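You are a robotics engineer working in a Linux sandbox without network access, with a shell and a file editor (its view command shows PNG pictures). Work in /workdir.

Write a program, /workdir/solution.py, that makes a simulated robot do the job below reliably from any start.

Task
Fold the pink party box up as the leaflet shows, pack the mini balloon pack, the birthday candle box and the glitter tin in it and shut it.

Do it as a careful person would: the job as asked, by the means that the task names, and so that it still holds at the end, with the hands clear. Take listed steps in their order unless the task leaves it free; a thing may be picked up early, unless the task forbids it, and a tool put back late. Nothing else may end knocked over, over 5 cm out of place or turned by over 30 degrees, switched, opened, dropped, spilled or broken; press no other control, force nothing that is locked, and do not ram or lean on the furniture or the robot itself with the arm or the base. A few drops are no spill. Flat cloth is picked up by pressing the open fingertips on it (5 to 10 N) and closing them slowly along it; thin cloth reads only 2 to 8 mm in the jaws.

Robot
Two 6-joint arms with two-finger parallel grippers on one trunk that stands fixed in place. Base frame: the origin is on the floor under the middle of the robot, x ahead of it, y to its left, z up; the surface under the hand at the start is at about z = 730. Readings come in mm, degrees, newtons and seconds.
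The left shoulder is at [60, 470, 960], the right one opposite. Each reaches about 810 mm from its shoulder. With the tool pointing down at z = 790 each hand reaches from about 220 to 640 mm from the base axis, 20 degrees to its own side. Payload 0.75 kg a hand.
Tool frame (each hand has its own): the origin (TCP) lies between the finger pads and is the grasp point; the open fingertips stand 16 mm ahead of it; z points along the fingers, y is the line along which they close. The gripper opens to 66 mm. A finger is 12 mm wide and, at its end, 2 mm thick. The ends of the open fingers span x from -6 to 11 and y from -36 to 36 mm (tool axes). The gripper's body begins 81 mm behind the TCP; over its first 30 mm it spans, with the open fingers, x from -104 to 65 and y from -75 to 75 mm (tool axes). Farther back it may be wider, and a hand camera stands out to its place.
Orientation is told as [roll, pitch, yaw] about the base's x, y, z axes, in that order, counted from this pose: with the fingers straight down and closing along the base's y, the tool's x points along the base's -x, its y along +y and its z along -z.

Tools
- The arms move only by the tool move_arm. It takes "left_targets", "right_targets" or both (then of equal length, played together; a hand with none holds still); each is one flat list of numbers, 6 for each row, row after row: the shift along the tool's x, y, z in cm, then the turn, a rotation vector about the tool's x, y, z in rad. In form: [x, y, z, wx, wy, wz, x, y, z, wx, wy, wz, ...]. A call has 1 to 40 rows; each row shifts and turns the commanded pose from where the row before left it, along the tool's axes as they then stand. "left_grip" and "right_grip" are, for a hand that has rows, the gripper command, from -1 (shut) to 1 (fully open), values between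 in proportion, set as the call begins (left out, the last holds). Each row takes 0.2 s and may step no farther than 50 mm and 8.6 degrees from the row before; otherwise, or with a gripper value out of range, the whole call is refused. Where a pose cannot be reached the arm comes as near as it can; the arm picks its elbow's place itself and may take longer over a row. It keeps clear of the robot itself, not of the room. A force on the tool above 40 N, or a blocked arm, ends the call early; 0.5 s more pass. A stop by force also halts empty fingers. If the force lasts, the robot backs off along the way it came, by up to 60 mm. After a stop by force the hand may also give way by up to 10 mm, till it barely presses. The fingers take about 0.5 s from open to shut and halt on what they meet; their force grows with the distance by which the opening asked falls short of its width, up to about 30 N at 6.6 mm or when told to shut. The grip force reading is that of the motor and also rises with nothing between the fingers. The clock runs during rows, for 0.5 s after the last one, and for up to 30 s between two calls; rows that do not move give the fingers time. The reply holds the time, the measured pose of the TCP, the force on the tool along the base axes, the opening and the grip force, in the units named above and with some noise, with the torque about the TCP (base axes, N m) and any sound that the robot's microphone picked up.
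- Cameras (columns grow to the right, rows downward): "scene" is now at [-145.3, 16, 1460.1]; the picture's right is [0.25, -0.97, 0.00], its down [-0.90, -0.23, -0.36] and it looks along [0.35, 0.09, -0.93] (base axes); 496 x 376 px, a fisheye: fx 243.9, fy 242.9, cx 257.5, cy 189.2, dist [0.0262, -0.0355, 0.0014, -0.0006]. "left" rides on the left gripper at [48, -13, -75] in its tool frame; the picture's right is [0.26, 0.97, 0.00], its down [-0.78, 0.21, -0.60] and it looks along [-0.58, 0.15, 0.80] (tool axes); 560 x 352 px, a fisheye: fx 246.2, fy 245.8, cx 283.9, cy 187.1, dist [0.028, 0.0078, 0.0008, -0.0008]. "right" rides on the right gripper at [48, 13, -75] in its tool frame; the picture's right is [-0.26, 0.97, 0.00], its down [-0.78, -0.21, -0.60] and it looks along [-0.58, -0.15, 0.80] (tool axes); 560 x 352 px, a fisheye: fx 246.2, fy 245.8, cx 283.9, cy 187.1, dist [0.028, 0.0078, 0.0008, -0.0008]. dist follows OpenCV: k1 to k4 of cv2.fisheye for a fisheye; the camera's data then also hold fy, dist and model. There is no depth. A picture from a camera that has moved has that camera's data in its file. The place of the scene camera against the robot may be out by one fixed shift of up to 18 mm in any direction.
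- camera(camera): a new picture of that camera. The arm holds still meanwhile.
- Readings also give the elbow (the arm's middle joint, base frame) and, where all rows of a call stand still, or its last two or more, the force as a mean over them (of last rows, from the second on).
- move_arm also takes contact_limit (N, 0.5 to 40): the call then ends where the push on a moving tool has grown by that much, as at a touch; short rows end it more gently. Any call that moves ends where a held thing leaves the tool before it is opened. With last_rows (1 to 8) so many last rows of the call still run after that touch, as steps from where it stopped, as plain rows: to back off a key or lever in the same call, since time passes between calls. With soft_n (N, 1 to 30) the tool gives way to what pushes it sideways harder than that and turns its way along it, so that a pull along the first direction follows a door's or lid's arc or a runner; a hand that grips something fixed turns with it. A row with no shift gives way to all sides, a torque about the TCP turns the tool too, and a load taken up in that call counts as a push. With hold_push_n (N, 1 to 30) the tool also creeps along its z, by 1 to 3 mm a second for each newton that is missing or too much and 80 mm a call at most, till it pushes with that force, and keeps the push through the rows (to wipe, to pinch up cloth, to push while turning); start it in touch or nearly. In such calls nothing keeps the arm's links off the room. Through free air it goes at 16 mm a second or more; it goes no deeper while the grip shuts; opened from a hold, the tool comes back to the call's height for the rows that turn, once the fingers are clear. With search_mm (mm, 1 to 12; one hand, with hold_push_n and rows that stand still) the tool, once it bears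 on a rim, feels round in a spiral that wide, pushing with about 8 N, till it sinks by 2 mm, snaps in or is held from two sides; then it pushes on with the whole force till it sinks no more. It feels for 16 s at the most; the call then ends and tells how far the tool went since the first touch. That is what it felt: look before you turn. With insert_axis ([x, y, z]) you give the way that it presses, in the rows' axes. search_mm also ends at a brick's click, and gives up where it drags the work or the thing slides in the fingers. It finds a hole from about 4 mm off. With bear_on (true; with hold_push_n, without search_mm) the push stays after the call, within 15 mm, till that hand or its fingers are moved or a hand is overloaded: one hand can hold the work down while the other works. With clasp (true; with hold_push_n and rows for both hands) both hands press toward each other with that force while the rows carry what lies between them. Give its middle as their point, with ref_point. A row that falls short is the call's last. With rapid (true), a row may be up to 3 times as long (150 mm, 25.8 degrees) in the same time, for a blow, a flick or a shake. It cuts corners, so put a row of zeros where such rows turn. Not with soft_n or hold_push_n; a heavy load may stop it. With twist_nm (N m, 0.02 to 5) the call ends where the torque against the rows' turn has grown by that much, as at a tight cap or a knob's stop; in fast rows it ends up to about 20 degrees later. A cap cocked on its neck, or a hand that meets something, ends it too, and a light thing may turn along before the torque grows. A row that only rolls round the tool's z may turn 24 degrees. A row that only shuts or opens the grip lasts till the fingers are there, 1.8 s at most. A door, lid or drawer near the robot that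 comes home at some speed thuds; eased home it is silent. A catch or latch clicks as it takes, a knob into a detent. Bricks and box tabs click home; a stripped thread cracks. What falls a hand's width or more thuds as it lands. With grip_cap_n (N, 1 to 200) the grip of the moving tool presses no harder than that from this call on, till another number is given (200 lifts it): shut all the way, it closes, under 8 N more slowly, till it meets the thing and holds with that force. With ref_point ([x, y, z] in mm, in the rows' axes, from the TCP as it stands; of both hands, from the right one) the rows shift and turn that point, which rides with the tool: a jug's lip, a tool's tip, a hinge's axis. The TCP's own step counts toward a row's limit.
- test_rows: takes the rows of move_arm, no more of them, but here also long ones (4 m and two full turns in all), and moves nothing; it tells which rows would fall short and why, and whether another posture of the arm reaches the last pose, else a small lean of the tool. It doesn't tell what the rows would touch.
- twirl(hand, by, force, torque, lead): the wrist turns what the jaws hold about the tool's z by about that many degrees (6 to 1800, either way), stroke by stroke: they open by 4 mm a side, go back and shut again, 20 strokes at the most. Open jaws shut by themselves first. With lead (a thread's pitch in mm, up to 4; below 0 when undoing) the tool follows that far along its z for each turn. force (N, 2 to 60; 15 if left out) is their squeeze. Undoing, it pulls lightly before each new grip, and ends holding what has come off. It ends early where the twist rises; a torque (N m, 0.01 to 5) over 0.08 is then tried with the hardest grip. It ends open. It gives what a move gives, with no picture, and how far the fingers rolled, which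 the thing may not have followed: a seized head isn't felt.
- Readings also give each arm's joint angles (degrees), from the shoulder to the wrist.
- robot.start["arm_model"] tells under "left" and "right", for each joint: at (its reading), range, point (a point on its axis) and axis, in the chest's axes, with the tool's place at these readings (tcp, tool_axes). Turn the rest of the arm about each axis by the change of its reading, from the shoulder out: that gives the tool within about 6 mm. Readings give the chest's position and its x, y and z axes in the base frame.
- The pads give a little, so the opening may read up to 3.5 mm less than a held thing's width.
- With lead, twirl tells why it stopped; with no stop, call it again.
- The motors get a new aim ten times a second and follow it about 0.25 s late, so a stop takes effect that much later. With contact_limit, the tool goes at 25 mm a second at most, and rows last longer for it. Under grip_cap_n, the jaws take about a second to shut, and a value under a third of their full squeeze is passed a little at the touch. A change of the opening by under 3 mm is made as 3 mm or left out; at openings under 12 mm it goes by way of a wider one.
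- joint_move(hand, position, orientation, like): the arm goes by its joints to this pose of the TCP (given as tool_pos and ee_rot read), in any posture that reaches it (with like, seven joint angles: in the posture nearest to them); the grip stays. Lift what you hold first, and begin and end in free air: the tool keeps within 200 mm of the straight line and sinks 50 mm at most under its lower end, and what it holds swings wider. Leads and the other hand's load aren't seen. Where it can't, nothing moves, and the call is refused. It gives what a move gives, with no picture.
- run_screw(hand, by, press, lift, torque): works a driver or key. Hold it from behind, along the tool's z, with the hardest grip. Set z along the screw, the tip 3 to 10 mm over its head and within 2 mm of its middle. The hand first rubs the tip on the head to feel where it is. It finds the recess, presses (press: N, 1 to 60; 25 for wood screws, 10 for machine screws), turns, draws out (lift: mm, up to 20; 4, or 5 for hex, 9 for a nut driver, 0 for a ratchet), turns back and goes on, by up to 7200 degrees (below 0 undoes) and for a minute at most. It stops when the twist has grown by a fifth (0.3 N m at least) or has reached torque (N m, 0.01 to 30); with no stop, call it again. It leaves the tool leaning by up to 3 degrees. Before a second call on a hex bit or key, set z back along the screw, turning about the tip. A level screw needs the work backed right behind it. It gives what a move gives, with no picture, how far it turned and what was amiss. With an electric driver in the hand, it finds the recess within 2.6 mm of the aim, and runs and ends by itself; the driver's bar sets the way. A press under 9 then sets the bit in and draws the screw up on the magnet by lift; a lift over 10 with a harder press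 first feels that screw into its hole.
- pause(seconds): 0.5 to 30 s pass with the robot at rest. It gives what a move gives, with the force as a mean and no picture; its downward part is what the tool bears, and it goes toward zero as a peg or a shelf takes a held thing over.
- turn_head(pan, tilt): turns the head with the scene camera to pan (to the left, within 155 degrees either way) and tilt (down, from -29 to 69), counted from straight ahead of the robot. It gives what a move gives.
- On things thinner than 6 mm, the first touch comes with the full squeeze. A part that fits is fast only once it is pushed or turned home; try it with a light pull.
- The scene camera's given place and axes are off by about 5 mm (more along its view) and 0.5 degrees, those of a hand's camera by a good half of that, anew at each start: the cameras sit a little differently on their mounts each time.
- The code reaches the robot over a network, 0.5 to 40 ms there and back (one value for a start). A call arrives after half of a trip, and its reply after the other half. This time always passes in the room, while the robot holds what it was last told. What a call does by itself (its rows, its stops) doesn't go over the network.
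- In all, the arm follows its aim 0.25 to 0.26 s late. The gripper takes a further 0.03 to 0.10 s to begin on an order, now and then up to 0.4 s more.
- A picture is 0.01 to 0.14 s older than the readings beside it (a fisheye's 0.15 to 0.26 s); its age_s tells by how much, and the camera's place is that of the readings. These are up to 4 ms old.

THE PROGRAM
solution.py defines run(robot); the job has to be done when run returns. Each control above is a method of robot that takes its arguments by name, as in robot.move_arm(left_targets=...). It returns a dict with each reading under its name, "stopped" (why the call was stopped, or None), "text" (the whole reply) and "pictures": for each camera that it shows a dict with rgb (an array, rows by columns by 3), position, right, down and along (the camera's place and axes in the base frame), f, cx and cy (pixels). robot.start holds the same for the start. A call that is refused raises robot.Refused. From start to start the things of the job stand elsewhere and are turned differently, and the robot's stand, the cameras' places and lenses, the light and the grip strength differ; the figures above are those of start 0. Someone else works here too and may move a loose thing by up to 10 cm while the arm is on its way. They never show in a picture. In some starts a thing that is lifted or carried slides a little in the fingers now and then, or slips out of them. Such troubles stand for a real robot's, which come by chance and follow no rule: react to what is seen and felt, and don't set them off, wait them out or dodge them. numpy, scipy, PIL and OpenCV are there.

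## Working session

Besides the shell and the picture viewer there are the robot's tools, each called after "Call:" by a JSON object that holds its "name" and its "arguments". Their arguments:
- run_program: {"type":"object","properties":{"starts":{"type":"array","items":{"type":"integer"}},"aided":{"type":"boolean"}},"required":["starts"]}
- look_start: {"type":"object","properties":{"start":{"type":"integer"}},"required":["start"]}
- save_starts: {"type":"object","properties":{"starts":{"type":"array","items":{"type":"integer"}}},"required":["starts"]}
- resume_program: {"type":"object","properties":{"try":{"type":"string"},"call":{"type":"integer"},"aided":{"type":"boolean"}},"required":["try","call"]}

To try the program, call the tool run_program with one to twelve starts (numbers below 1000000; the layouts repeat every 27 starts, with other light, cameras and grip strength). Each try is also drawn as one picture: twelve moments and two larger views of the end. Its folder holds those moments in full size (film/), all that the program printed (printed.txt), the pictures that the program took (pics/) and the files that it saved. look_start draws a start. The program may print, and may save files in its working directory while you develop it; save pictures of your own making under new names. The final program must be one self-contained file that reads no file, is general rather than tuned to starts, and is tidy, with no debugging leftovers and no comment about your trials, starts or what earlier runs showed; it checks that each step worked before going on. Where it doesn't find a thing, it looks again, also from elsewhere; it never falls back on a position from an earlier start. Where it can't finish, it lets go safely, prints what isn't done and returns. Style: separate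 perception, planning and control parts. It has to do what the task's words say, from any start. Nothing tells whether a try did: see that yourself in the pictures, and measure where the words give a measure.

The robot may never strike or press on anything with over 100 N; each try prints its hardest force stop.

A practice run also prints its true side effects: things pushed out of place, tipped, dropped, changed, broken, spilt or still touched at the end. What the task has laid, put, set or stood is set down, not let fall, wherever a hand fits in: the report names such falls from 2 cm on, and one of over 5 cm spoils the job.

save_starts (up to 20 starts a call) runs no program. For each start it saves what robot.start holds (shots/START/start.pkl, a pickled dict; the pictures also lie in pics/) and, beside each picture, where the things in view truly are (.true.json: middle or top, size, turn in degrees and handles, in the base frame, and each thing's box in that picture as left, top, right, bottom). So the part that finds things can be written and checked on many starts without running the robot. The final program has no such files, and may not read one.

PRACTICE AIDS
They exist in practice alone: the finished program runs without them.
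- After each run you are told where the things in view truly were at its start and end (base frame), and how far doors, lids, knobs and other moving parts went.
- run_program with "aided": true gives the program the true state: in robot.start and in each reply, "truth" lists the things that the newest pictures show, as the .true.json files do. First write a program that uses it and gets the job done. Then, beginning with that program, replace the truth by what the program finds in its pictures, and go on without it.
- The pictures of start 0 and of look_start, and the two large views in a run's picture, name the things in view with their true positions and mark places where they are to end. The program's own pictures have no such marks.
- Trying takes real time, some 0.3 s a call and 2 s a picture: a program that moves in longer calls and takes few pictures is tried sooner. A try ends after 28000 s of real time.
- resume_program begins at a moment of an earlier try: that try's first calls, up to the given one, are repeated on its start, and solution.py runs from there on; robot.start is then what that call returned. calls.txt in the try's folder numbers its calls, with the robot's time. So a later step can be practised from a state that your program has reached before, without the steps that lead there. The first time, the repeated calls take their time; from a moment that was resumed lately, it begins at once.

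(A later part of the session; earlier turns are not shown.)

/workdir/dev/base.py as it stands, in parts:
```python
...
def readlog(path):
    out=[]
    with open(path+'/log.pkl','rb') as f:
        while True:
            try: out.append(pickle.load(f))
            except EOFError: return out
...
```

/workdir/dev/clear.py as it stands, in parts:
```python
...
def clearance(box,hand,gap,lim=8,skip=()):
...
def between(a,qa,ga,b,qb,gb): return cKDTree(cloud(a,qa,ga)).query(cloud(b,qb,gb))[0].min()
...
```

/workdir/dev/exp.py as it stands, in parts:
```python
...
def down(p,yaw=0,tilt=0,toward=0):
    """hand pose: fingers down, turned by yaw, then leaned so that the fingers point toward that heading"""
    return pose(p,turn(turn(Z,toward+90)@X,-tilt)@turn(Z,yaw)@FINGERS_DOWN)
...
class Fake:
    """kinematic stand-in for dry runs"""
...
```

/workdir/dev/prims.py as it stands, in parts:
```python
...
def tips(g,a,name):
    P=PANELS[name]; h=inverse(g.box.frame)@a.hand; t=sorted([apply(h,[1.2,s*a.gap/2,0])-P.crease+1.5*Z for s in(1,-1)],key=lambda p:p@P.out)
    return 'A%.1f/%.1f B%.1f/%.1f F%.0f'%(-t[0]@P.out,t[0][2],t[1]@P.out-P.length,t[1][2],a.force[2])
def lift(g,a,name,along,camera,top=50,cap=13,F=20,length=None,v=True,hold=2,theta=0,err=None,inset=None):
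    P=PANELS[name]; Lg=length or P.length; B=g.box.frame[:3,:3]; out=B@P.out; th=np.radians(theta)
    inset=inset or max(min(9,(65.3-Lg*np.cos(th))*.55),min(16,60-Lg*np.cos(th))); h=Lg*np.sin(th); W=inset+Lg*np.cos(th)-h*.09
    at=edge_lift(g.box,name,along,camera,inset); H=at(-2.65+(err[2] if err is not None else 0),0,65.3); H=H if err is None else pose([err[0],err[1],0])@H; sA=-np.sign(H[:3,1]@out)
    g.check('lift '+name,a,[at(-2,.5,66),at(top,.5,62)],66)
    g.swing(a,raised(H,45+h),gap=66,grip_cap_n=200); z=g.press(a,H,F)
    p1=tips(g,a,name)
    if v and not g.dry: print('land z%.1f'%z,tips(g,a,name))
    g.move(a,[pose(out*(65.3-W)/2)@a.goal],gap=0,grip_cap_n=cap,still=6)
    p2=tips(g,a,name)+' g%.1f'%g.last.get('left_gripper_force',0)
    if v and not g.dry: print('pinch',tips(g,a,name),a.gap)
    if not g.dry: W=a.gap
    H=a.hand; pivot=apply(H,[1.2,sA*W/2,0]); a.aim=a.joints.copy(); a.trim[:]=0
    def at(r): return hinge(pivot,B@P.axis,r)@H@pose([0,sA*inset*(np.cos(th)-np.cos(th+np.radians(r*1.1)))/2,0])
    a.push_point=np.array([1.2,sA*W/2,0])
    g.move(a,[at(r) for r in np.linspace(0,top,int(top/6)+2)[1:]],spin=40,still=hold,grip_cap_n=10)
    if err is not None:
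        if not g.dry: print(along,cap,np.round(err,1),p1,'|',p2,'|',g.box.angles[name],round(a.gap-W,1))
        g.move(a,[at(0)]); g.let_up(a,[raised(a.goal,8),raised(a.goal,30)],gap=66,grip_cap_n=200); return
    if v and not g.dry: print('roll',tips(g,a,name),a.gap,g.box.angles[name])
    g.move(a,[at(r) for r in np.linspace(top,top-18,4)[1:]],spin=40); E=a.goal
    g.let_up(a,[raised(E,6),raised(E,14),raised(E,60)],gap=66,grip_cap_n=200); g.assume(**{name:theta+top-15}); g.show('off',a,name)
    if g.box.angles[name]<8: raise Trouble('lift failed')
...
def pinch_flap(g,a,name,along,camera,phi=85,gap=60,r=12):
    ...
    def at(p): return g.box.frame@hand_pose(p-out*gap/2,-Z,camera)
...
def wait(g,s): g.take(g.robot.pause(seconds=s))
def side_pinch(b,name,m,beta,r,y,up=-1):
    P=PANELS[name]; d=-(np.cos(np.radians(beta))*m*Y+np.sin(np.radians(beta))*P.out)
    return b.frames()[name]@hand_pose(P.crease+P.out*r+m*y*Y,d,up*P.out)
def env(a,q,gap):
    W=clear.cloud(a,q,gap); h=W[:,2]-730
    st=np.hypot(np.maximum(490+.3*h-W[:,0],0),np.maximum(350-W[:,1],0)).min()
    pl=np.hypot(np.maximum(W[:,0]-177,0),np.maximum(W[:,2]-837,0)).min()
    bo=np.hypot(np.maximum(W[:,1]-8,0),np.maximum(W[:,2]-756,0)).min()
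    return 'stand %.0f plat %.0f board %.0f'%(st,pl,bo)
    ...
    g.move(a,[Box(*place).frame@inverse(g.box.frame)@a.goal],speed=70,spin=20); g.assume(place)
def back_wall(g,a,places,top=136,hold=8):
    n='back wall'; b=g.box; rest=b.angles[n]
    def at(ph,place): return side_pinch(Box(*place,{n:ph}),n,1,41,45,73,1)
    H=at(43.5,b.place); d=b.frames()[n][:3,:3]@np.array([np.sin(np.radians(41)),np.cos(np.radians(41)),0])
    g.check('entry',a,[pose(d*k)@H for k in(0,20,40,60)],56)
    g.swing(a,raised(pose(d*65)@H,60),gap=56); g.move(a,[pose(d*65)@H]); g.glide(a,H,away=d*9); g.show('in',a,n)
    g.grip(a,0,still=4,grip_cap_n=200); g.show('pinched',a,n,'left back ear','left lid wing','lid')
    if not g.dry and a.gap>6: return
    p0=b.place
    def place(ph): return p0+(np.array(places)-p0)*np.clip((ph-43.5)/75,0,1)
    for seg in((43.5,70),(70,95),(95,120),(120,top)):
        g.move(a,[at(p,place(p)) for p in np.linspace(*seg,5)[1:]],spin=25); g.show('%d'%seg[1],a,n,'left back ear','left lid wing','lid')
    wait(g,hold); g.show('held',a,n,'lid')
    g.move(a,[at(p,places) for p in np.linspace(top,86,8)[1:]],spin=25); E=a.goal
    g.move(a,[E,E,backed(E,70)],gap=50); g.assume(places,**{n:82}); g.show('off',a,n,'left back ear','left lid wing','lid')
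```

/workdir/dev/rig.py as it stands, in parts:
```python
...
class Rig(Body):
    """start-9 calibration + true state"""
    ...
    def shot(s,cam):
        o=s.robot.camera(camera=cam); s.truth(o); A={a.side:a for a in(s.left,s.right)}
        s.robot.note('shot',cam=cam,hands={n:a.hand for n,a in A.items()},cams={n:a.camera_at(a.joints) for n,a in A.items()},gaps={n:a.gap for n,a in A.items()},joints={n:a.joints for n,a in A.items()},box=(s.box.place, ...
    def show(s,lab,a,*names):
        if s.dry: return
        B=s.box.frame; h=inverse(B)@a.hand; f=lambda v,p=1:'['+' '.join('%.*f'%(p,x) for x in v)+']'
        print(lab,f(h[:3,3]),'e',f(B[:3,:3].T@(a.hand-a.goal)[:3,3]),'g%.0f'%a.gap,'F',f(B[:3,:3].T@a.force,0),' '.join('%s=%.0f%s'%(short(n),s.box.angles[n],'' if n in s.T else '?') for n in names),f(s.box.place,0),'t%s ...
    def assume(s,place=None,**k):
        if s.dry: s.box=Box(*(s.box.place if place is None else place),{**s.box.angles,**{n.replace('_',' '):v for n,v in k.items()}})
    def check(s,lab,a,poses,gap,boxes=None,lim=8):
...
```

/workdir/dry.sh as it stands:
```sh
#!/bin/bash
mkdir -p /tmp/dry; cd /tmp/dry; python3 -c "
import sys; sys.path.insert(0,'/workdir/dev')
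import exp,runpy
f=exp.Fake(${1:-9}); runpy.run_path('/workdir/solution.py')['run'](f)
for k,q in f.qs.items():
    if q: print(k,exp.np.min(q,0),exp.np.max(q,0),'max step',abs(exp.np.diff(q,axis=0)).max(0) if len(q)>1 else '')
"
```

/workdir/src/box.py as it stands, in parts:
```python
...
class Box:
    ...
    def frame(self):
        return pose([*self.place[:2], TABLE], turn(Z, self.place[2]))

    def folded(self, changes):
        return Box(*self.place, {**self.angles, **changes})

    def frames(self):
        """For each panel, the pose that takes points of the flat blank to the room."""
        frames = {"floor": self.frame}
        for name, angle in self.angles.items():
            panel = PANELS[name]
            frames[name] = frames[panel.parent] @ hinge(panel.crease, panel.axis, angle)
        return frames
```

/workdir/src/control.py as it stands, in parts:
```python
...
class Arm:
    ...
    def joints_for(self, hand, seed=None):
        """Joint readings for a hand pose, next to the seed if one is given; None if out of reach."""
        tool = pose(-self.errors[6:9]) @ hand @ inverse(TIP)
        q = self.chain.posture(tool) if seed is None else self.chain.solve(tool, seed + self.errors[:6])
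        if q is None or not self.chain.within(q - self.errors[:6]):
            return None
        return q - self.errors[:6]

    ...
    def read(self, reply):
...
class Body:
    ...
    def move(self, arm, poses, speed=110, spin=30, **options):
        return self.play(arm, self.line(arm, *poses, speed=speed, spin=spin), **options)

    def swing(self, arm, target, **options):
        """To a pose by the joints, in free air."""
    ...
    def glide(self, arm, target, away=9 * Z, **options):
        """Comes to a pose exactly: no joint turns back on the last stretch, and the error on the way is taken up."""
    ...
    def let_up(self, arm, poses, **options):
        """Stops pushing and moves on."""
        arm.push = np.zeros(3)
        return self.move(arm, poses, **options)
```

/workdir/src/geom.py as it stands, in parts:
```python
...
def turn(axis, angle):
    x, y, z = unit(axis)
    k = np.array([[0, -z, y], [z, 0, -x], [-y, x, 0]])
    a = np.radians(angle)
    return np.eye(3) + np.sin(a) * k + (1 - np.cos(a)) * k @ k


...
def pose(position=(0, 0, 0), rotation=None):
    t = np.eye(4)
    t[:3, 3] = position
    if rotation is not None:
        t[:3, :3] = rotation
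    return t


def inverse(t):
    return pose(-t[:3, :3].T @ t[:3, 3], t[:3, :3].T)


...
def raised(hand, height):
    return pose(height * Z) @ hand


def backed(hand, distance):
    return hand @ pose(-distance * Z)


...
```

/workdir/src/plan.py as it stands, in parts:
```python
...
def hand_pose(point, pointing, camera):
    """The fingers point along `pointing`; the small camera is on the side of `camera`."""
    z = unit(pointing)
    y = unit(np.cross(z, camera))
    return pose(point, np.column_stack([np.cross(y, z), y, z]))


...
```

```bash
cd /workdir; python3 - <<'E'
import sys; sys.path.insert(0,'dev')
from base import readlog
for n,tag,name,k,o in readlog('runs/035_start9'):
    if n>=26 and name[:4]!='note': print(n,name,len(k.get('left_targets',[]))//6,{a:b for a,b in k.items() if 'targets' not in a},o.get('left_tool_pos'),o.get('left_finger_gap'),o.get('left_gripper_force'),o.get('left_contact_force'),o.get('left_joint angles'))
E
```

```text
26 move_arm 4 {} [313.8, 239.6, 768.6] 59.7 0.1 [1.5, -0.2, 3.1] [44.0, 20.6, 0.0, 126.7, -6.6, 27.3, -43.9]
27 move_arm 4 {'grip_cap_n': 200, 'left_grip': -1.0} [313.4, 239.0, 770.6] 1.8 30.3 [0.1, 0.0, 0.7] [44.1, 20.4, 0.0, 126.6, -6.4, 27.7, -44.2]
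28 move_arm 7 {} [289.8, 204.6, 770.4] 1.8 30.0 [-0.9, 7.3, 6.9] [51.8, 22.0, 0.0, 123.2, -9.1, 31.6, -8.9]
29 move_arm 6 {'left_grip': 0.5151515151515151} [279.1, 201.2, 837.8] 49.8 0.1 [-0.3, 0.7, -6.7] [53.3, 11.5, 0.0, 121.7, -6.3, 44.2, -9.8]
30 move_arm 5 {'grip_cap_n': 200, 'left_grip': 1.0} [391.7, 312.0, 793.7] 65.7 0.1 [-7.2, 2.4, 3.3] [24.3, 21.8, 0.0, 116.3, 3.1, 41.9, -46.9]
31 move_arm 4 {} [391.5, 314.6, 755.6] 65.7 0.1 [-4.3, 3.3, 2.8] [23.9, 27.5, 0.0, 116.7, 3.9, 36.1, -47.5]
32 move_arm 2 {} [392.9, 311.6, 748.1] 65.7 0.1 [-3.3, 2.5, 3.2] [24.2, 28.7, 0.0, 116.7, 3.9, 34.2, -47.7]
33 move_arm 1 {} [392.8, 311.6, 747.6] 65.7 0.0 [-0.7, 0.6, 18.7] [24.3, 28.8, 0.0, 116.6, 3.8, 34.3, -47.5]
34 move_arm 7 {'grip_cap_n': 13, 'left_grip': -1.0} [391.5, 310.8, 747.3] 60.0 11.6 [-1.9, -0.7, 22.2] [24.4, 29.0, 0.0, 116.4, 3.9, 34.8, -47.6]
35 move_arm 40 {'grip_cap_n': 10} [350.5, 301.3, 746.6] 0.0 11.4 [1.8, -0.8, 3.9] [55.9, 34.2, 0.0, 134.3, -88.9, 47.0, 70.9]
36 move_arm 11 {'grip_cap_n': 10} [350.4, 301.4, 746.5] 0.0 11.3 [1.7, -0.8, 4.0] [55.9, 34.2, 0.0, 134.3, -88.9, 47.0, 70.9]
37 move_arm 4 {} [358.8, 305.7, 744.8] 0.0 11.8 [-3.3, 0.3, -2.2] [45.3, 27.5, 0.0, 132.8, -75.5, 30.1, 46.1]
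38 move_arm 5 {'grip_cap_n': 200, 'left_grip': 1.0} [371.6, 304.3, 820.4] 66.0 0.0 [1.4, 0.3, -6.5] [44.8, 13.9, 0.0, 132.4, -60.4, 35.9, 27.2]
```

```bash
cd /workdir; python3 - <<'E'
s=open('dev/prims.py').read()
s=s.replace("err=None,inset=None):","err=None,inset=None,steps=None):")
s=s.replace("    g.move(a,[at(r) for r in np.linspace(0,top,int(top/6)+2)[1:]],spin=40,still=hold","""    if steps:
        out=[p2+' %.1f'%W]
        for r in steps:
            g.move(a,[at(r)],spin=40,grip_cap_n=max(10,cap-3)); h=inverse(g.box.frame)@a.hand
            out.append('%d: %s Y%.1f gap%.1f a%.0f'%(r,tips(g,a,name),h[1,3],a.gap,g.box.angles[name]))
        print(' | '.join(out)); g.move(a,[at(0)]); g.let_up(a,[raised(a.goal,8),raised(a.goal,30)],gap=66,grip_cap_n=200); return
    g.move(a,[at(r) for r in np.linspace(0,top,int(top/6)+2)[1:]],spin=40,still=hold""")
open('dev/prims.py','w').write(s)
E
cat > solution.py <<'E'
import sys,time; sys.path.insert(0,'/workdir/dev')
from prims import *
def run(robot):
    g=Rig(robot); L,R=g.left,g.right; g.shot('scene'); n='front wall'
    for al,cap in((-87,13),(-90,13),(-85,18)):
        lift(g,L,'back wall',al,Y,top=55,length=53,inset=9,steps=(2,4,7,11),cap=cap,v=False)
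E
./dry.sh | tail -1
```

```text
left [ 22.7  13.5  87.1  -6.7  27.1 -73.2] [ 38.2  36.  114.2   2.3  80.6  37.9] max step [1.8 3.6 5.7 5.6 7.5 8.2]
```

Call:
{"name": "resume_program", "arguments": {"try": "runs/035_start9", "call": 29, "aided": true}}

```text
start 9: the program ran to its end; ended at 83 s after 36 calls; force stops 0; side effects: none; picture: runs/036_start9/film.png
truly, at the start (base frame, mm): pink party box middle [358.0, 220.0, 731.0], turned -92.0 degrees; mini balloon pack middle [347.0, -141.0, 747.0], turned 90.0 degrees; pink party box inside top [362.0, 220.0, 733.0], turned -92.0 degrees; birthday candle box middle [517.0, -151.0, 747.0], turned 83.0 degrees; glitter tin middle [432.0, -146.0, 747.0], turned 86.0 degrees; pink party box back wall middle [437.0, 218.0, 731.0], turned to -0.0 degrees (shut 90.0, open 0.0); pink party box right back ear middle [433.0, 116.0, 731.0], turned to 0.0 degrees (shut 90.0, open 0.0); pink party box front wall middle [280.0, 222.0, 731.0], turned to 0.0 degrees (shut 90.0, open 0.0); pink party box right outer wall middle [355.0, 109.0, 731.0], turned to -0.0 degrees (shut 90.0, open 0.0); pink party box left back ear middle [439.0, 320.0, 731.0], turned to 0.0 degrees (shut 90.0, open 0.0); pink party box left outer wall middle [362.0, 331.0, 731.0], turned to -0.0 degrees (shut 90.0, open 0.0); pink party box lid middle [515.0, 215.0, 731.0], turned to -0.0 degrees (shut 90.0, open 0.0); pink party box right wall top middle [354.0, 78.0, 731.0], turned to -0.0 degrees (shut 90.0, open 0.0); pink party box right front ear middle [278.0, 120.0, 731.0], turned to -0.0 degrees (shut 90.0, open 0.0); pink party box left wall top middle [362.0, 362.0, 731.0], turned to -0.0 degrees (shut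 90.0, open 0.0); pink party box right lid wing middle [513.0, 124.0, 731.0], turned to 0.0 degrees (shut 90.0, open 0.0)
truly, at the end (base frame, mm): pink party box middle [348.0, 206.0, 732.0], turned -69.0 degrees; mini balloon pack middle [347.0, -141.0, 747.0], turned 90.0 degrees; pink party box inside top [352.0, 207.0, 733.0], turned -69.0 degrees; birthday candle box middle [517.0, -151.0, 747.0], turned 83.0 degrees; glitter tin middle [432.0, -146.0, 747.0], turned 86.0 degrees; pink party box left back ear middle [385.0, 329.0, 732.0], turned to -0.0 degrees (shut 90.0, open 0.0); pink party box left lid wing middle [463.0, 347.0, 732.0], turned to 0.5 degrees (shut 90.0, open 0.0); pink party box back wall middle [422.0, 233.0, 732.0], turned to -0.3 degrees (shut 90.0, open 0.0); pink party box left outer wall middle [309.0, 310.0, 732.0], turned to 0.2 degrees (shut 90.0, open 0.0); pink party box left wall top middle [298.0, 338.0, 732.0], turned to 0.1 degrees (shut 90.0, open 0.0); pink party box lid middle [495.0, 261.0, 732.0], turned to 0.3 degrees (shut 90.0, open 0.0); pink party box left inner wall middle [288.0, 366.0, 732.0], turned to 0.1 degrees (shut 90.0, open 0.0); pink party box left front ear middle [251.0, 278.0, 754.0], turned to 0.1 degrees (shut 90.0, open 0.0); pink party box tuck flap middle [563.0, 287.0, 732.0], turned to 0.0 degrees (shut 90.0, open 0.0); pink party box front wall middle [287.0, 183.0, 755.0], turned to 58.7 degrees (shut 90.0, open 0.0); pink party box right back ear middle [457.0, 137.0, 732.0], turned to 0.4 degrees (shut 90.0, open 0.0)
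truly, parts that move: pink party box back wall turns from 90 (shut) to 0 (open) degrees: -0 at the start, -0.3 to 12.4 on the way, -0.3 at the end; pink party box right back ear turns from 90 (shut) to 0 (open) degrees: 0 at the start, 0 to 0.4 on the way, 0.4 at the end; pink party box front wall turns from 90 (shut) to 0 (open) degrees: 0 at the start, 0 to 115.7 on the way, 58.7 at the end; pink party box right outer wall turns from 90 (shut) to 0 (open) degrees: -0 at the start, -0 to 0.4 on the way, 0.1 at the end; pink party box left back ear turns from 90 (shut) to 0 (open) degrees: 0 at the start, 0 to 3.7 on the way, -0 at the end; pink party box left outer wall turns from 90 (shut) to 0 (open) degrees: -0 at the start, -0 to 0.7 on the way, 0.2 at the end; pink party box lid turns from 90 (shut) to 0 (open) degrees: -0 at the start, -0 to 0.5 on the way, 0.3 at the end; pink party box right wall top turns from 90 (shut) to 0 (open) degrees: -0 at the start, -0.1 to -0 on the way, -0.1 at the end
A6.5/2.9 B-2.7/0.0 F22 g10.6 58.8 | 2: A6.4/2.8 B-2.5/1.9 F23 Y87.1 gap58.8 a2 | 4: A6.4/3.1 B-2.8/4.3 F20 Y87.0 gap58.5 a5 | 7: A6.6/3.1 B-3.1/7.2 F19 Y87.2 gap58.5 a8 | 11: A6.4/3.1 B-3.7/11.4 F20 Y86.9 gap58.2 a12
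A5.9/3.0 B-2.7/0.0 F19 g9.9 58.2 | 2: A5.6/2.9 B-2.9/2.0 F20 Y88.7 gap57.6 a2 | 4: A5.6/3.1 B-2.9/3.8 F20 Y89.1 gap57.6 a4 | 7: A5.6/2.8 B-3.0/6.7 F22 Y88.9 gap57.6 a8 | 11: A5.4/2.9 B-3.5/10.6 F20 Y88.9 gap57.3 a12
A-42.7/2.9 B-2.3/2.5 F15 g15.4 9.9 | 2: A-51.4/2.8 B-3.5/2.8 F21 Y85.1 gap0.0 a-0 | 4: A-51.5/2.9 B-3.4/2.9 F20 Y84.9 gap0.0 a-0 | 7: A-51.4/2.8 B-3.5/2.8 F21 Y84.9 gap0.0 a-0 | 11: A-51.2/2.6 B-3.7/2.6 F16 Y85.0 gap0.0 a-0
```

```bash
cd /workdir; python3 - <<'E'
s=open('dev/prims.py').read()
s=s.replace("pose(out*(65.3-W)/2)@a.goal]","pose(out*((65.3-W)/2+1))@a.goal]")
s=s.replace("    if steps:\n","    if not theta: g.move(a,[at(1.1)],still=1)\n    if steps:\n")
open('dev/prims.py','w').write(s)
E
cat > solution.py <<'E'
import sys,time; sys.path.insert(0,'/workdir/dev')
from prims import *
def run(robot):
    g=Rig(robot); L,R=g.left,g.right; g.shot('scene'); n='front wall'; g.assume((356,207,24),**{n:60})
    lift(g,L,'back wall',-90,Y,top=55,length=53,inset=9,hold=35); g.assume(**{'back wall':31}); g.show('',L,n,'left back ear','lid')
    at=pinch_flap(g,L,n,30,Y,r=20)
    g.move(L,[at(x) for x in np.linspace(85,136,8)[1:]],spin=35); wait(g,8); g.show('over',L,n,'back wall')
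    g.move(L,[at(x) for x in np.linspace(136,85,8)[1:]],spin=35)
    g.move(L,[L.goal,L.goal,backed(L.goal,70)],gap=50); g.assume(**{n:81}); g.show('off',L,n,'back wall')
    back_wall(g,L,(400,205,0))
E
./dry.sh | tail -1
```

```text
left [-13.9  11.5  87.1 -90.9  22.2 -65. ] [ 55.   44.3 138.  127.6  80.6  85.1] max step [4.  4.1 3.2 8.1 6.8 9.2]
```

Call:
{"name": "resume_program", "arguments": {"try": "runs/035_start9", "call": 29, "aided": true}}

```text
start 9: the program ran to its end; ended at 126 s after 31 calls; force stops 0; side effects: none; picture: runs/037_start9/film.png
truly, at the start (base frame, mm): pink party box middle [358.0, 220.0, 731.0], turned -92.0 degrees; mini balloon pack middle [347.0, -141.0, 747.0], turned 90.0 degrees; pink party box inside top [362.0, 220.0, 733.0], turned -92.0 degrees; birthday candle box middle [517.0, -151.0, 747.0], turned 83.0 degrees; glitter tin middle [432.0, -146.0, 747.0], turned 86.0 degrees; pink party box back wall middle [437.0, 218.0, 731.0], turned to -0.0 degrees (shut 90.0, open 0.0); pink party box right back ear middle [433.0, 116.0, 731.0], turned to 0.0 degrees (shut 90.0, open 0.0); pink party box front wall middle [280.0, 222.0, 731.0], turned to 0.0 degrees (shut 90.0, open 0.0); pink party box right outer wall middle [355.0, 109.0, 731.0], turned to -0.0 degrees (shut 90.0, open 0.0); pink party box left back ear middle [439.0, 320.0, 731.0], turned to 0.0 degrees (shut 90.0, open 0.0); pink party box left outer wall middle [362.0, 331.0, 731.0], turned to -0.0 degrees (shut 90.0, open 0.0); pink party box lid middle [515.0, 215.0, 731.0], turned to -0.0 degrees (shut 90.0, open 0.0); pink party box right wall top middle [354.0, 78.0, 731.0], turned to -0.0 degrees (shut 90.0,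 open 0.0); pink party box right front ear middle [278.0, 120.0, 731.0], turned to -0.0 degrees (shut 90.0, open 0.0); pink party box left wall top middle [362.0, 362.0, 731.0], turned to -0.0 degrees (shut 90.0, open 0.0); pink party box right lid wing middle [513.0, 124.0, 731.0], turned to 0.0 degrees (shut 90.0, open 0.0)
truly, at the end (base frame, mm): pink party box middle [360.0, 207.0, 752.0], turned -66.0 degrees; mini balloon pack middle [347.0, -141.0, 747.0], turned 90.0 degrees; birthday candle box middle [517.0, -151.0, 747.0], turned 83.0 degrees; glitter tin middle [432.0, -146.0, 747.0], turned 86.0 degrees; pink party box left lid wing middle [463.0, 353.0, 732.0], turned to -0.0 degrees (shut 90.0, open 0.0); pink party box left back ear middle [386.0, 331.0, 732.0], turned to 0.6 degrees (shut 90.0, open 0.0); pink party box lid middle [499.0, 269.0, 732.0], turned to -0.2 degrees (shut 90.0, open 0.0); pink party box back wall middle [428.0, 238.0, 732.0], turned to 23.2 degrees (shut 90.0, open 0.0); pink party box tuck flap middle [566.0, 299.0, 732.0], turned to 0.0 degrees (shut 90.0, open 0.0); pink party box left outer wall middle [315.0, 309.0, 752.0], turned to 0.2 degrees (shut 90.0, open 0.0); pink party box left wall top middle [303.0, 337.0, 752.0], turned to 0.1 degrees (shut 90.0, open 0.0); pink party box left inner wall middle [291.0, 365.0, 753.0], turned to 0.0 degrees (shut 90.0, open 0.0); pink party box left front ear middle [280.0, 284.0, 798.0], turned to -0.4 degrees (shut 90.0, open 0.0); pink party box right lid wing middle [537.0, 185.0, 732.0], turned to 0.3 degrees (shut 90.0, open 0.0); pink party box front wall middle [322.0, 191.0, 799.0], turned to 79.1 degrees (shut 90.0, open 0.0); pink party box right back ear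 middle [468.0, 143.0, 732.0], turned to 0.4 degrees (shut 90.0, open 0.0)
truly, parts that move: pink party box back wall turns from 90 (shut) to 0 (open) degrees: -0 at the start, -0 to 51.9 on the way, 23.2 at the end; pink party box right back ear turns from 90 (shut) to 0 (open) degrees: 0 at the start, 0 to 0.4 on the way, 0.4 at the end; pink party box front wall turns from 90 (shut) to 0 (open) degrees: 0 at the start, 0 to 134.2 on the way, 79.1 at the end; pink party box right outer wall turns from 90 (shut) to 0 (open) degrees: -0 at the start, -0 to 0.3 on the way, 0.3 at the end; pink party box left back ear turns from 90 (shut) to 0 (open) degrees: 0 at the start, 0 to 8.2 on the way, 0.6 at the end; pink party box left outer wall turns from 90 (shut) to 0 (open) degrees: -0 at the start, -0 to 0.5 on the way, 0.2 at the end; pink party box lid turns from 90 (shut) to 0 (open) degrees: -0 at the start, -0.3 to -0 on the way, -0.2 at the end; pink party box right wall top turns from 90 (shut) to 0 (open) degrees: -0 at the start, -0.1 to -0 on the way, -0 at the end
land z-0.1 A9.4/2.9 B1.0/-0.2 F23
pinch A1.9/2.9 B-2.9/0.1 F21 54.0
roll A-1.4/4.1 B-23.4/41.8 F23 48.3 51.9
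off [75.3 92.8 75.9] e [1.2 2.7 -1.5] g66 F [0 1 -6] bw=24 [355 207 23] t0
 [75.3 92.8 75.9] e [1.2 2.7 -1.5] g66 F [0 1 -6] fw=59 lbe=1 lid=0 [355 207 23] t0
by [-58.2 31.5 21.4] e [-2.2 1.5 0.0] g60 F [0 -2 4] fw=59 [355 207 23] t0
pinch [-54.4 31.7 21.4] e [-1.9 2.5 -1.1] g2 F [1 -4 -0] fw=84 [352 207 23] t0
over [-38.0 31.3 17.4] e [0.5 -1.3 1.4] g2 F [-5 4 5] fw=134 bw=23 [356 205 24] t1
off [-60.4 32.0 92.4] e [1.0 0.0 0.2] g50 F [-0 0 -6] fw=79 bw=23 [356 206 24] t0
in [79.9 72.9 32.0] e [1.1 0.3 -0.5] g56 F [2 1 3] bw=23 [361 208 24] t23
pinched [79.1 72.6 31.2] e [0.4 -0.0 -1.3] g0 F [3 0 2] bw=23 lbe=1 llw=-0 lid=-0 [361 208 24] t23
70 [87.2 56.4 43.2] e [1.6 0.9 -0.6] g0 F [7 -2 -8] bw=23 lbe=1 llw=-0 lid=-0 [361 208 24] t23
95 [89.9 45.8 45.7] e [1.6 2.1 -0.6] g0 F [7 -2 -6] bw=23 lbe=1 llw=-0 lid=-0 [361 208 24] t23
120 [92.0 36.8 41.2] e [1.3 0.4 0.7] g0 F [3 -0 4] bw=23 lbe=1 llw=-0 lid=-0 [361 208 24] t23
136 [82.3 42.2 33.4] e [0.6 1.7 0.6] g0 F [3 -1 3] bw=23 lbe=1 llw=-0 lid=-0 [361 208 24] t23
held [80.5 41.9 33.1] e [-1.2 1.5 0.3] g0 F [3 -0 4] bw=23 lid=-0 [361 208 24] t23
off [141.4 74.7 90.1] e [2.8 2.0 -2.1] g50 F [-2 -0 -6] bw=23 lbe=1 llw=-0 lid=-0 [361 208 24] t23
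```

```bash
cd /workdir
cat > dev/opt.py <<'E'
from prims import *
def envd(a,q,gap):
    return [float(x) for x in env(a,q,gap).split()[1::2]]
def holder_pose(b,x,y,tilt,az,up,z=3):
    d=-(np.sin(np.radians(tilt))*(turn(Z,az)@X)+np.cos(np.radians(tilt))*Z)
    return b.frame@hand_pose([x,y,z],d,up*Z)
def score(a,H,gap,boxes,others=(),skip=('floor','table'),lim=20):
    q=a.joints_for(H)
    if q is None: return None
    c={}
    for b in boxes:
        for k,v in clear.clearance(b,H,gap,lim).items():
            if k[0][0]=='f' and k[1] in skip: continue
            c[k]=min(v,c.get(k,99))
    d=min([clear.between(a,q,gap,o,qo,go) for o,qo,go in others]+[200])
    return min(list(c.values())+[lim]),c,d,q,envd(a,q,gap)
E
cat > dev/e22.py <<'E'
from opt import *
g=Rig(Fake(9)); L,R=g.left,g.right
P=(358,205,32)
B=[Box(*P,{'front wall':80,'back wall':p}) for p in(24,56)]
res=[]
for x in(0,15):
 for y in(-45,-60):
  for tilt in(30,35,40):
   for az in(-105,-120,-135,-150):
    for up in(1,-1):
        s=score(R,holder_pose(B[0],x,y,tilt,az,up),50,B,skip=('floor','table','right outer wall'))
        if s: res.append((s[0],x,y,tilt,az,up,clear.fmt(s[1]),s[3].round(),s[4]))
for r in sorted(res,key=lambda r:-r[0])[:12]: print(*r[1:])
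E
cd dev; time python3 e22.py
```

```text
0 -60 40 -150 -1 f+/fw:-25 rail/fw:6 rail/rfe:7 cam/rfe:9 cam/fw:13 f-/rfe:13 f+/rfe:17 [62. 67. 47. -1. 27. -3.] [219.0, 107.0, 36.0]
real	0m0.857s
user	0m0.908s
sys	0m0.037s
```

```bash
cd /workdir; cat > dev/e22.py <<'E'
from opt import *
g=Rig(Fake(9)); L,R=g.left,g.right
for P in((355,205,30),):
  B=[Box(*P,{'front wall':80,'back wall':p}) for p in(24,45)]
  res=[]
  for x in(-10,0,10):
   for y in(-100,-110):
    for tilt in(30,35,40,45):
     for az in(-90,-105,-120,-135):
      for up in(1,-1):
        s=score(R,holder_pose(B[0],x,y,tilt,az,up),40,B,skip=('floor','table','right outer wall','right wall top'))
        if s: res.append((min(s[0],s[4][2]),x,y,tilt,az,up,clear.fmt(s[1]),s[3].round(),s[4]))
  for r in sorted(res,key=lambda r:-r[0])[:8]: print(*r[1:])
b=Box(355,205,30,{'front wall':80,'back wall':24})
def prop(b,ph,beta,r,y,under,gap=66):
    bb=b.folded({'back wall':ph}); H=side_pinch(bb,'back wall',1,beta,r,y,1); n=bb.frames()['back wall'][:3,2]
    return pose(n*(gap/2-1.5-under))@H
for ph,beta,r,y,u in((26,35,90,66,10),(27,35,95,66,12),(28,30,100,64,14),(25,25,115,60,9)):
    H=prop(b,ph,beta,r,y,u); q=L.joints_for(H); print(ph,beta,r,y,u,clear.fmt(clear.clearance(b,H,66,12)),q.round(),env(L,q,66))
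for ph in(32,35,38):
    H=prop(b,ph,41,45,73,0); q=L.joints_for(H); print(ph,clear.fmt(clear.clearance(b.folded({'back wall':ph}),H,66,12)),q.round(),env(L,q,66))
E
cd dev; time python3 e22.py
```

```text
10 -110 45 -120 1 f-/rfe:5 f+/riw:6 d405/table:9 f-/riw:19 [ 50.  67.  51.  50.  37. 102.] [237.0, 165.0, 0.0]
10 -110 45 -120 -1 f+/rfe:5 f-/riw:6 [ 50.  67.  49.  49.  37. -76.] [239.0, 164.0, 0.0]
0 -110 40 -120 1 f-/rfe:-1 f+/riw:8 [ 51.  66.  51.  41.  39. 111.] [244.0, 157.0, 0.0]
0 -110 35 -120 1 f-/rfe:-1 f+/riw:10 [ 52.  68.  45.  30.  44. 121.] [243.0, 157.0, 9.0]
10 -110 35 -135 1 f-/rfe:-1 f+/riw:8 [ 55.  66.  49.  20.  35. 143.] [242.0, 146.0, 9.0]
0 -110 40 -120 -1 f+/rfe:-1 f-/riw:8 [ 52.  66.  49.  39.  39. -67.] [245.0, 157.0, 9.0]
10 -100 35 -135 1 f-/rfe:-2 f+/riw:14 f-/fw:17 rail/rfe:17 [ 56.  67.  46.  19.  36. 145.] [234.0, 141.0, 9.0]
0 -110 45 -120 1 f-/rfe:-2 f+/riw:6 d405/table:9 f-/riw:19 [51. 65. 56. 53. 35. 99.] [244.0, 157.0, 0.0]
26 35 90 66 10 rail/table:5 f-/lid:7 f-/llw:7 [-10.  47. 111.  74.  79.  87.] stand 16 plat 139 board 315
27 35 95 66 12 f-/lid:7 f-/llw:7 rail/table:8 [-10.  47. 110.  74.  79.  87.] stand 13 plat 143 board 317
28 30 100 64 14 f-/lid:7 f-/llw:7 rail/table:8 [-11.  46. 113.  79.  78.  82.] stand 17 plat 136 board 317
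25 25 115 60 9 f-/lid:7 f-/llw:8 rail/table:8 [-11.  47. 113.  83.  80.  84.] stand 9 plat 140 board 323
32 f-/bw:-0 f-/lbe:0 f-/lid:1 f-/llw:1 cam/llw:6 rail/table:9 rail/llw:11 [ -6.  42. 120.  73.  73.  79.] stand 58 plat 106 board 292
35 f-/bw:-0 f-/lbe:0 f-/lid:1 f-/llw:1 cam/llw:6 rail/llw:11 [ -6.  41. 122.  73.  71.  77.] stand 64 plat 103 board 290
38 f-/bw:-0 f-/lbe:0 f-/lid:1 f-/llw:1 cam/llw:6 rail/llw:11 [ -5.  39. 124.  74.  69.  74.] stand 69 plat 100 board 288
real	0m2.285s
user	0m2.380s
sys	0m0.083s
```

```bash
cd /workdir; python3 - <<'E'
s=open('dev/prims.py').read()
s=s.replace("    g.move(a,[pose(out*((65.3-W)/2+1))@a.goal]","    a.aim=a.joints.copy(); a.trim[:]=0; a.push_point=np.array([1.2,sA*32,0])\n    g.move(a,[pose(out*((65.3-W)/2+1))@a.goal]")
a=s.index("def back_wall")
s=s[:a]+'''def prop(b,ph,beta,r,y,under,gap=66):
    bb=b.folded({'back wall':ph}); H=side_pinch(bb,'back wall',1,beta,r,y,1); n=bb.frames()['back wall'][:3,2]
    return pose(n*(gap/2-1.5-under))@H
def back_wall(g,a,places,top=136,hold=8):
    n='back wall'; b=g.box; rest=b.angles[n]
    if rest<28: return
    def at(ph,place): return side_pinch(Box(*place,{n:ph}),n,1,41,45,73,1)
    H=prop(b,rest+2,41,45,73,7); d=b.frames()[n][:3,:3]@np.array([np.sin(np.radians(41)),np.cos(np.radians(41)),0])
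    g.check('entry',a,[pose(d*k)@H for k in(0,20,40,60,80)],66)
    g.swing(a,raised(pose(d*85)@H,60),gap=66); g.move(a,[pose(d*85)@H]); g.glide(a,H,away=d*9); g.show('in',a,n)
    g.move(a,[at(46,b.place)],speed=40,gap=0,still=3,grip_cap_n=200); g.show('pinched',a,n,'left back ear','left lid wing','lid')
    if not g.dry and not .5<a.gap<6: return
    p0=b.place
    def place(ph): return p0+(np.array(places)-p0)*np.clip((ph-46)/75,0,1)
    for seg in((46,70),(70,95),(95,120),(120,top)):
        g.move(a,[at(p,place(p)) for p in np.linspace(*seg,5)[1:]],spin=25); g.show('%d'%seg[1],a,n,'left back ear','left lid wing','lid')
    wait(g,hold); g.show('held',a,n,'lid')
    g.move(a,[at(p,places) for p in np.linspace(top,86,8)[1:]],spin=25); E=a.goal
    g.move(a,[E,E,backed(E,70)],gap=50); g.assume(places,**{n:82}); g.show('off',a,n,'left back ear','left lid wing','lid')
'''
open('dev/prims.py','w').write(s)
E
sed -i "s/top=55,length=53,inset=9,hold=35); g.assume(\*\*{'back wall':31})/top=56,length=51,inset=10,hold=35); g.assume(**{'back wall':32})/" solution.py; ./dry.sh | tail -2
```

```text
entry cam/llw:4 f-/llw:5 f-/bw:5 f-/lid:6 f-/lbe:6 rail/table:6 | arms 466 | q [-16.  42. 107.  57.  75.  82.] [ -5.  45. 113.  67.  82.  86.]
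left [-16.4  11.5  87.1 -91.   21.9 -65. ] [ 55.6  45.2 138.  127.6  87.4  93.3] max step [4.  4.3 3.2 8.3 6.8 9.9]
```

Call:
{"name": "resume_program", "arguments": {"try": "runs/035_start9", "call": 29, "aided": true}}

```text
start 9: the program crashed; ended at 69 s after 12 calls; force stops 0; side effects: none; picture: runs/038_start9/film.png
truly, at the start (base frame, mm): pink party box middle [358.0, 220.0, 731.0], turned -92.0 degrees; mini balloon pack middle [347.0, -141.0, 747.0], turned 90.0 degrees; pink party box inside top [362.0, 220.0, 733.0], turned -92.0 degrees; birthday candle box middle [517.0, -151.0, 747.0], turned 83.0 degrees; glitter tin middle [432.0, -146.0, 747.0], turned 86.0 degrees; pink party box back wall middle [437.0, 218.0, 731.0], turned to -0.0 degrees (shut 90.0, open 0.0); pink party box right back ear middle [433.0, 116.0, 731.0], turned to 0.0 degrees (shut 90.0, open 0.0); pink party box front wall middle [280.0, 222.0, 731.0], turned to 0.0 degrees (shut 90.0, open 0.0); pink party box right outer wall middle [355.0, 109.0, 731.0], turned to -0.0 degrees (shut 90.0, open 0.0); pink party box left back ear middle [439.0, 320.0, 731.0], turned to 0.0 degrees (shut 90.0, open 0.0); pink party box left outer wall middle [362.0, 331.0, 731.0], turned to -0.0 degrees (shut 90.0, open 0.0); pink party box lid middle [515.0, 215.0, 731.0], turned to -0.0 degrees (shut 90.0, open 0.0); pink party box right wall top middle [354.0, 78.0, 731.0], turned to -0.0 degrees (shut 90.0, open 0.0); pink party box right front ear middle [278.0, 120.0, 731.0], turned to -0.0 degrees (shut 90.0, open 0.0); pink party box left wall top middle [362.0, 362.0, 731.0], turned to -0.0 degrees (shut 90.0, open 0.0); pink party box right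 lid wing middle [513.0, 124.0, 731.0], turned to 0.0 degrees (shut 90.0, open 0.0)
truly, at the end (base frame, mm): pink party box middle [353.0, 206.0, 732.0], turned -67.0 degrees; mini balloon pack middle [347.0, -141.0, 747.0], turned 90.0 degrees; pink party box inside top [357.0, 208.0, 733.0], turned -67.0 degrees; birthday candle box middle [517.0, -151.0, 747.0], turned 83.0 degrees; glitter tin middle [432.0, -146.0, 747.0], turned 86.0 degrees; pink party box left back ear middle [383.0, 331.0, 733.0], turned to 0.3 degrees (shut 90.0, open 0.0); pink party box left outer wall middle [309.0, 308.0, 732.0], turned to 0.0 degrees (shut 90.0, open 0.0); pink party box left wall top middle [297.0, 337.0, 732.0], turned to 0.0 degrees (shut 90.0, open 0.0); pink party box left lid wing middle [460.0, 353.0, 738.0], turned to 0.3 degrees (shut 90.0, open 0.0); pink party box back wall middle [425.0, 238.0, 733.0], turned to 3.7 degrees (shut 90.0, open 0.0); pink party box left inner wall middle [285.0, 364.0, 732.0], turned to -0.0 degrees (shut 90.0, open 0.0); pink party box left front ear middle [248.0, 273.0, 750.0], turned to -0.8 degrees (shut 90.0, open 0.0); pink party box lid middle [496.0, 268.0, 738.0], turned to -0.6 degrees (shut 90.0, open 0.0); pink party box front wall middle [288.0, 178.0, 751.0], turned to 45.8 degrees (shut 90.0, open 0.0); pink party box tuck flap middle [564.0, 298.0, 741.0], turned to -0.0 degrees (shut 90.0, open 0.0); pink party box right back ear middle [465.0, 143.0, 733.0], turned to 0.4 degrees (shut 90.0, open 0.0)
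truly, parts that move: pink party box back wall turns from 90 (shut) to 0 (open) degrees: -0 at the start, -0 to 3.7 on the way, 3.7 at the end; pink party box right back ear turns from 90 (shut) to 0 (open) degrees: 0 at the start, 0 to 0.4 on the way, 0.4 at the end; pink party box front wall turns from 90 (shut) to 0 (open) degrees: 0 at the start, 0 to 59.6 on the way, 45.8 at the end; pink party box right outer wall turns from 90 (shut) to 0 (open) degrees: -0 at the start, -0 to 0.1 on the way, 0.1 at the end; pink party box left back ear turns from 90 (shut) to 0 (open) degrees: 0 at the start, 0 to 0.8 on the way, 0.3 at the end; pink party box left outer wall turns from 90 (shut) to 0 (open) degrees: -0 at the start, -0 to 0.6 on the way, 0 at the end; pink party box lid turns from 90 (shut) to 0 (open) degrees: -0 at the start, -0.8 to -0 on the way, -0.6 at the end; pink party box right wall top turns from 90 (shut) to 0 (open) degrees: -0 at the start, -0.1 to -0 on the way, -0.1 at the end
land z-0.2 A10.0/2.8 B0.7/-0.2 F23
pinch A6.2/2.7 B-2.7/-0.2 F24 58.5
roll A1.4/11.2 B-56.3/11.2 F4 0.0 3.4
off [74.0 92.7 76.7] e [1.3 3.5 -2.1] g66 F [1 1 -6] bw=4 [353 206 23] t0
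Traceback (most recent call last):
  File "solution.py", line 5, in run
    lift(g,L,'back wall',-90,Y,top=56,length=51,inset=10,hold=35); g.assume(**{'back wall':32}); g.show('',L,n,'left back ear','lid')
    ~~~~^^^^^^^^^^^^^^^^^^^^^^^^^^^^^^^^^^^^^^^^^^^^^^^^^^^^^^^^^
  File "/workdir/dev/prims.py", line 35, in lift
    if g.box.angles[name]<8: raise Trouble('lift failed')
                             ^^^^^^^^^^^^^^^^^^^^^^^^^^^^
geom.Trouble: lift failed
```

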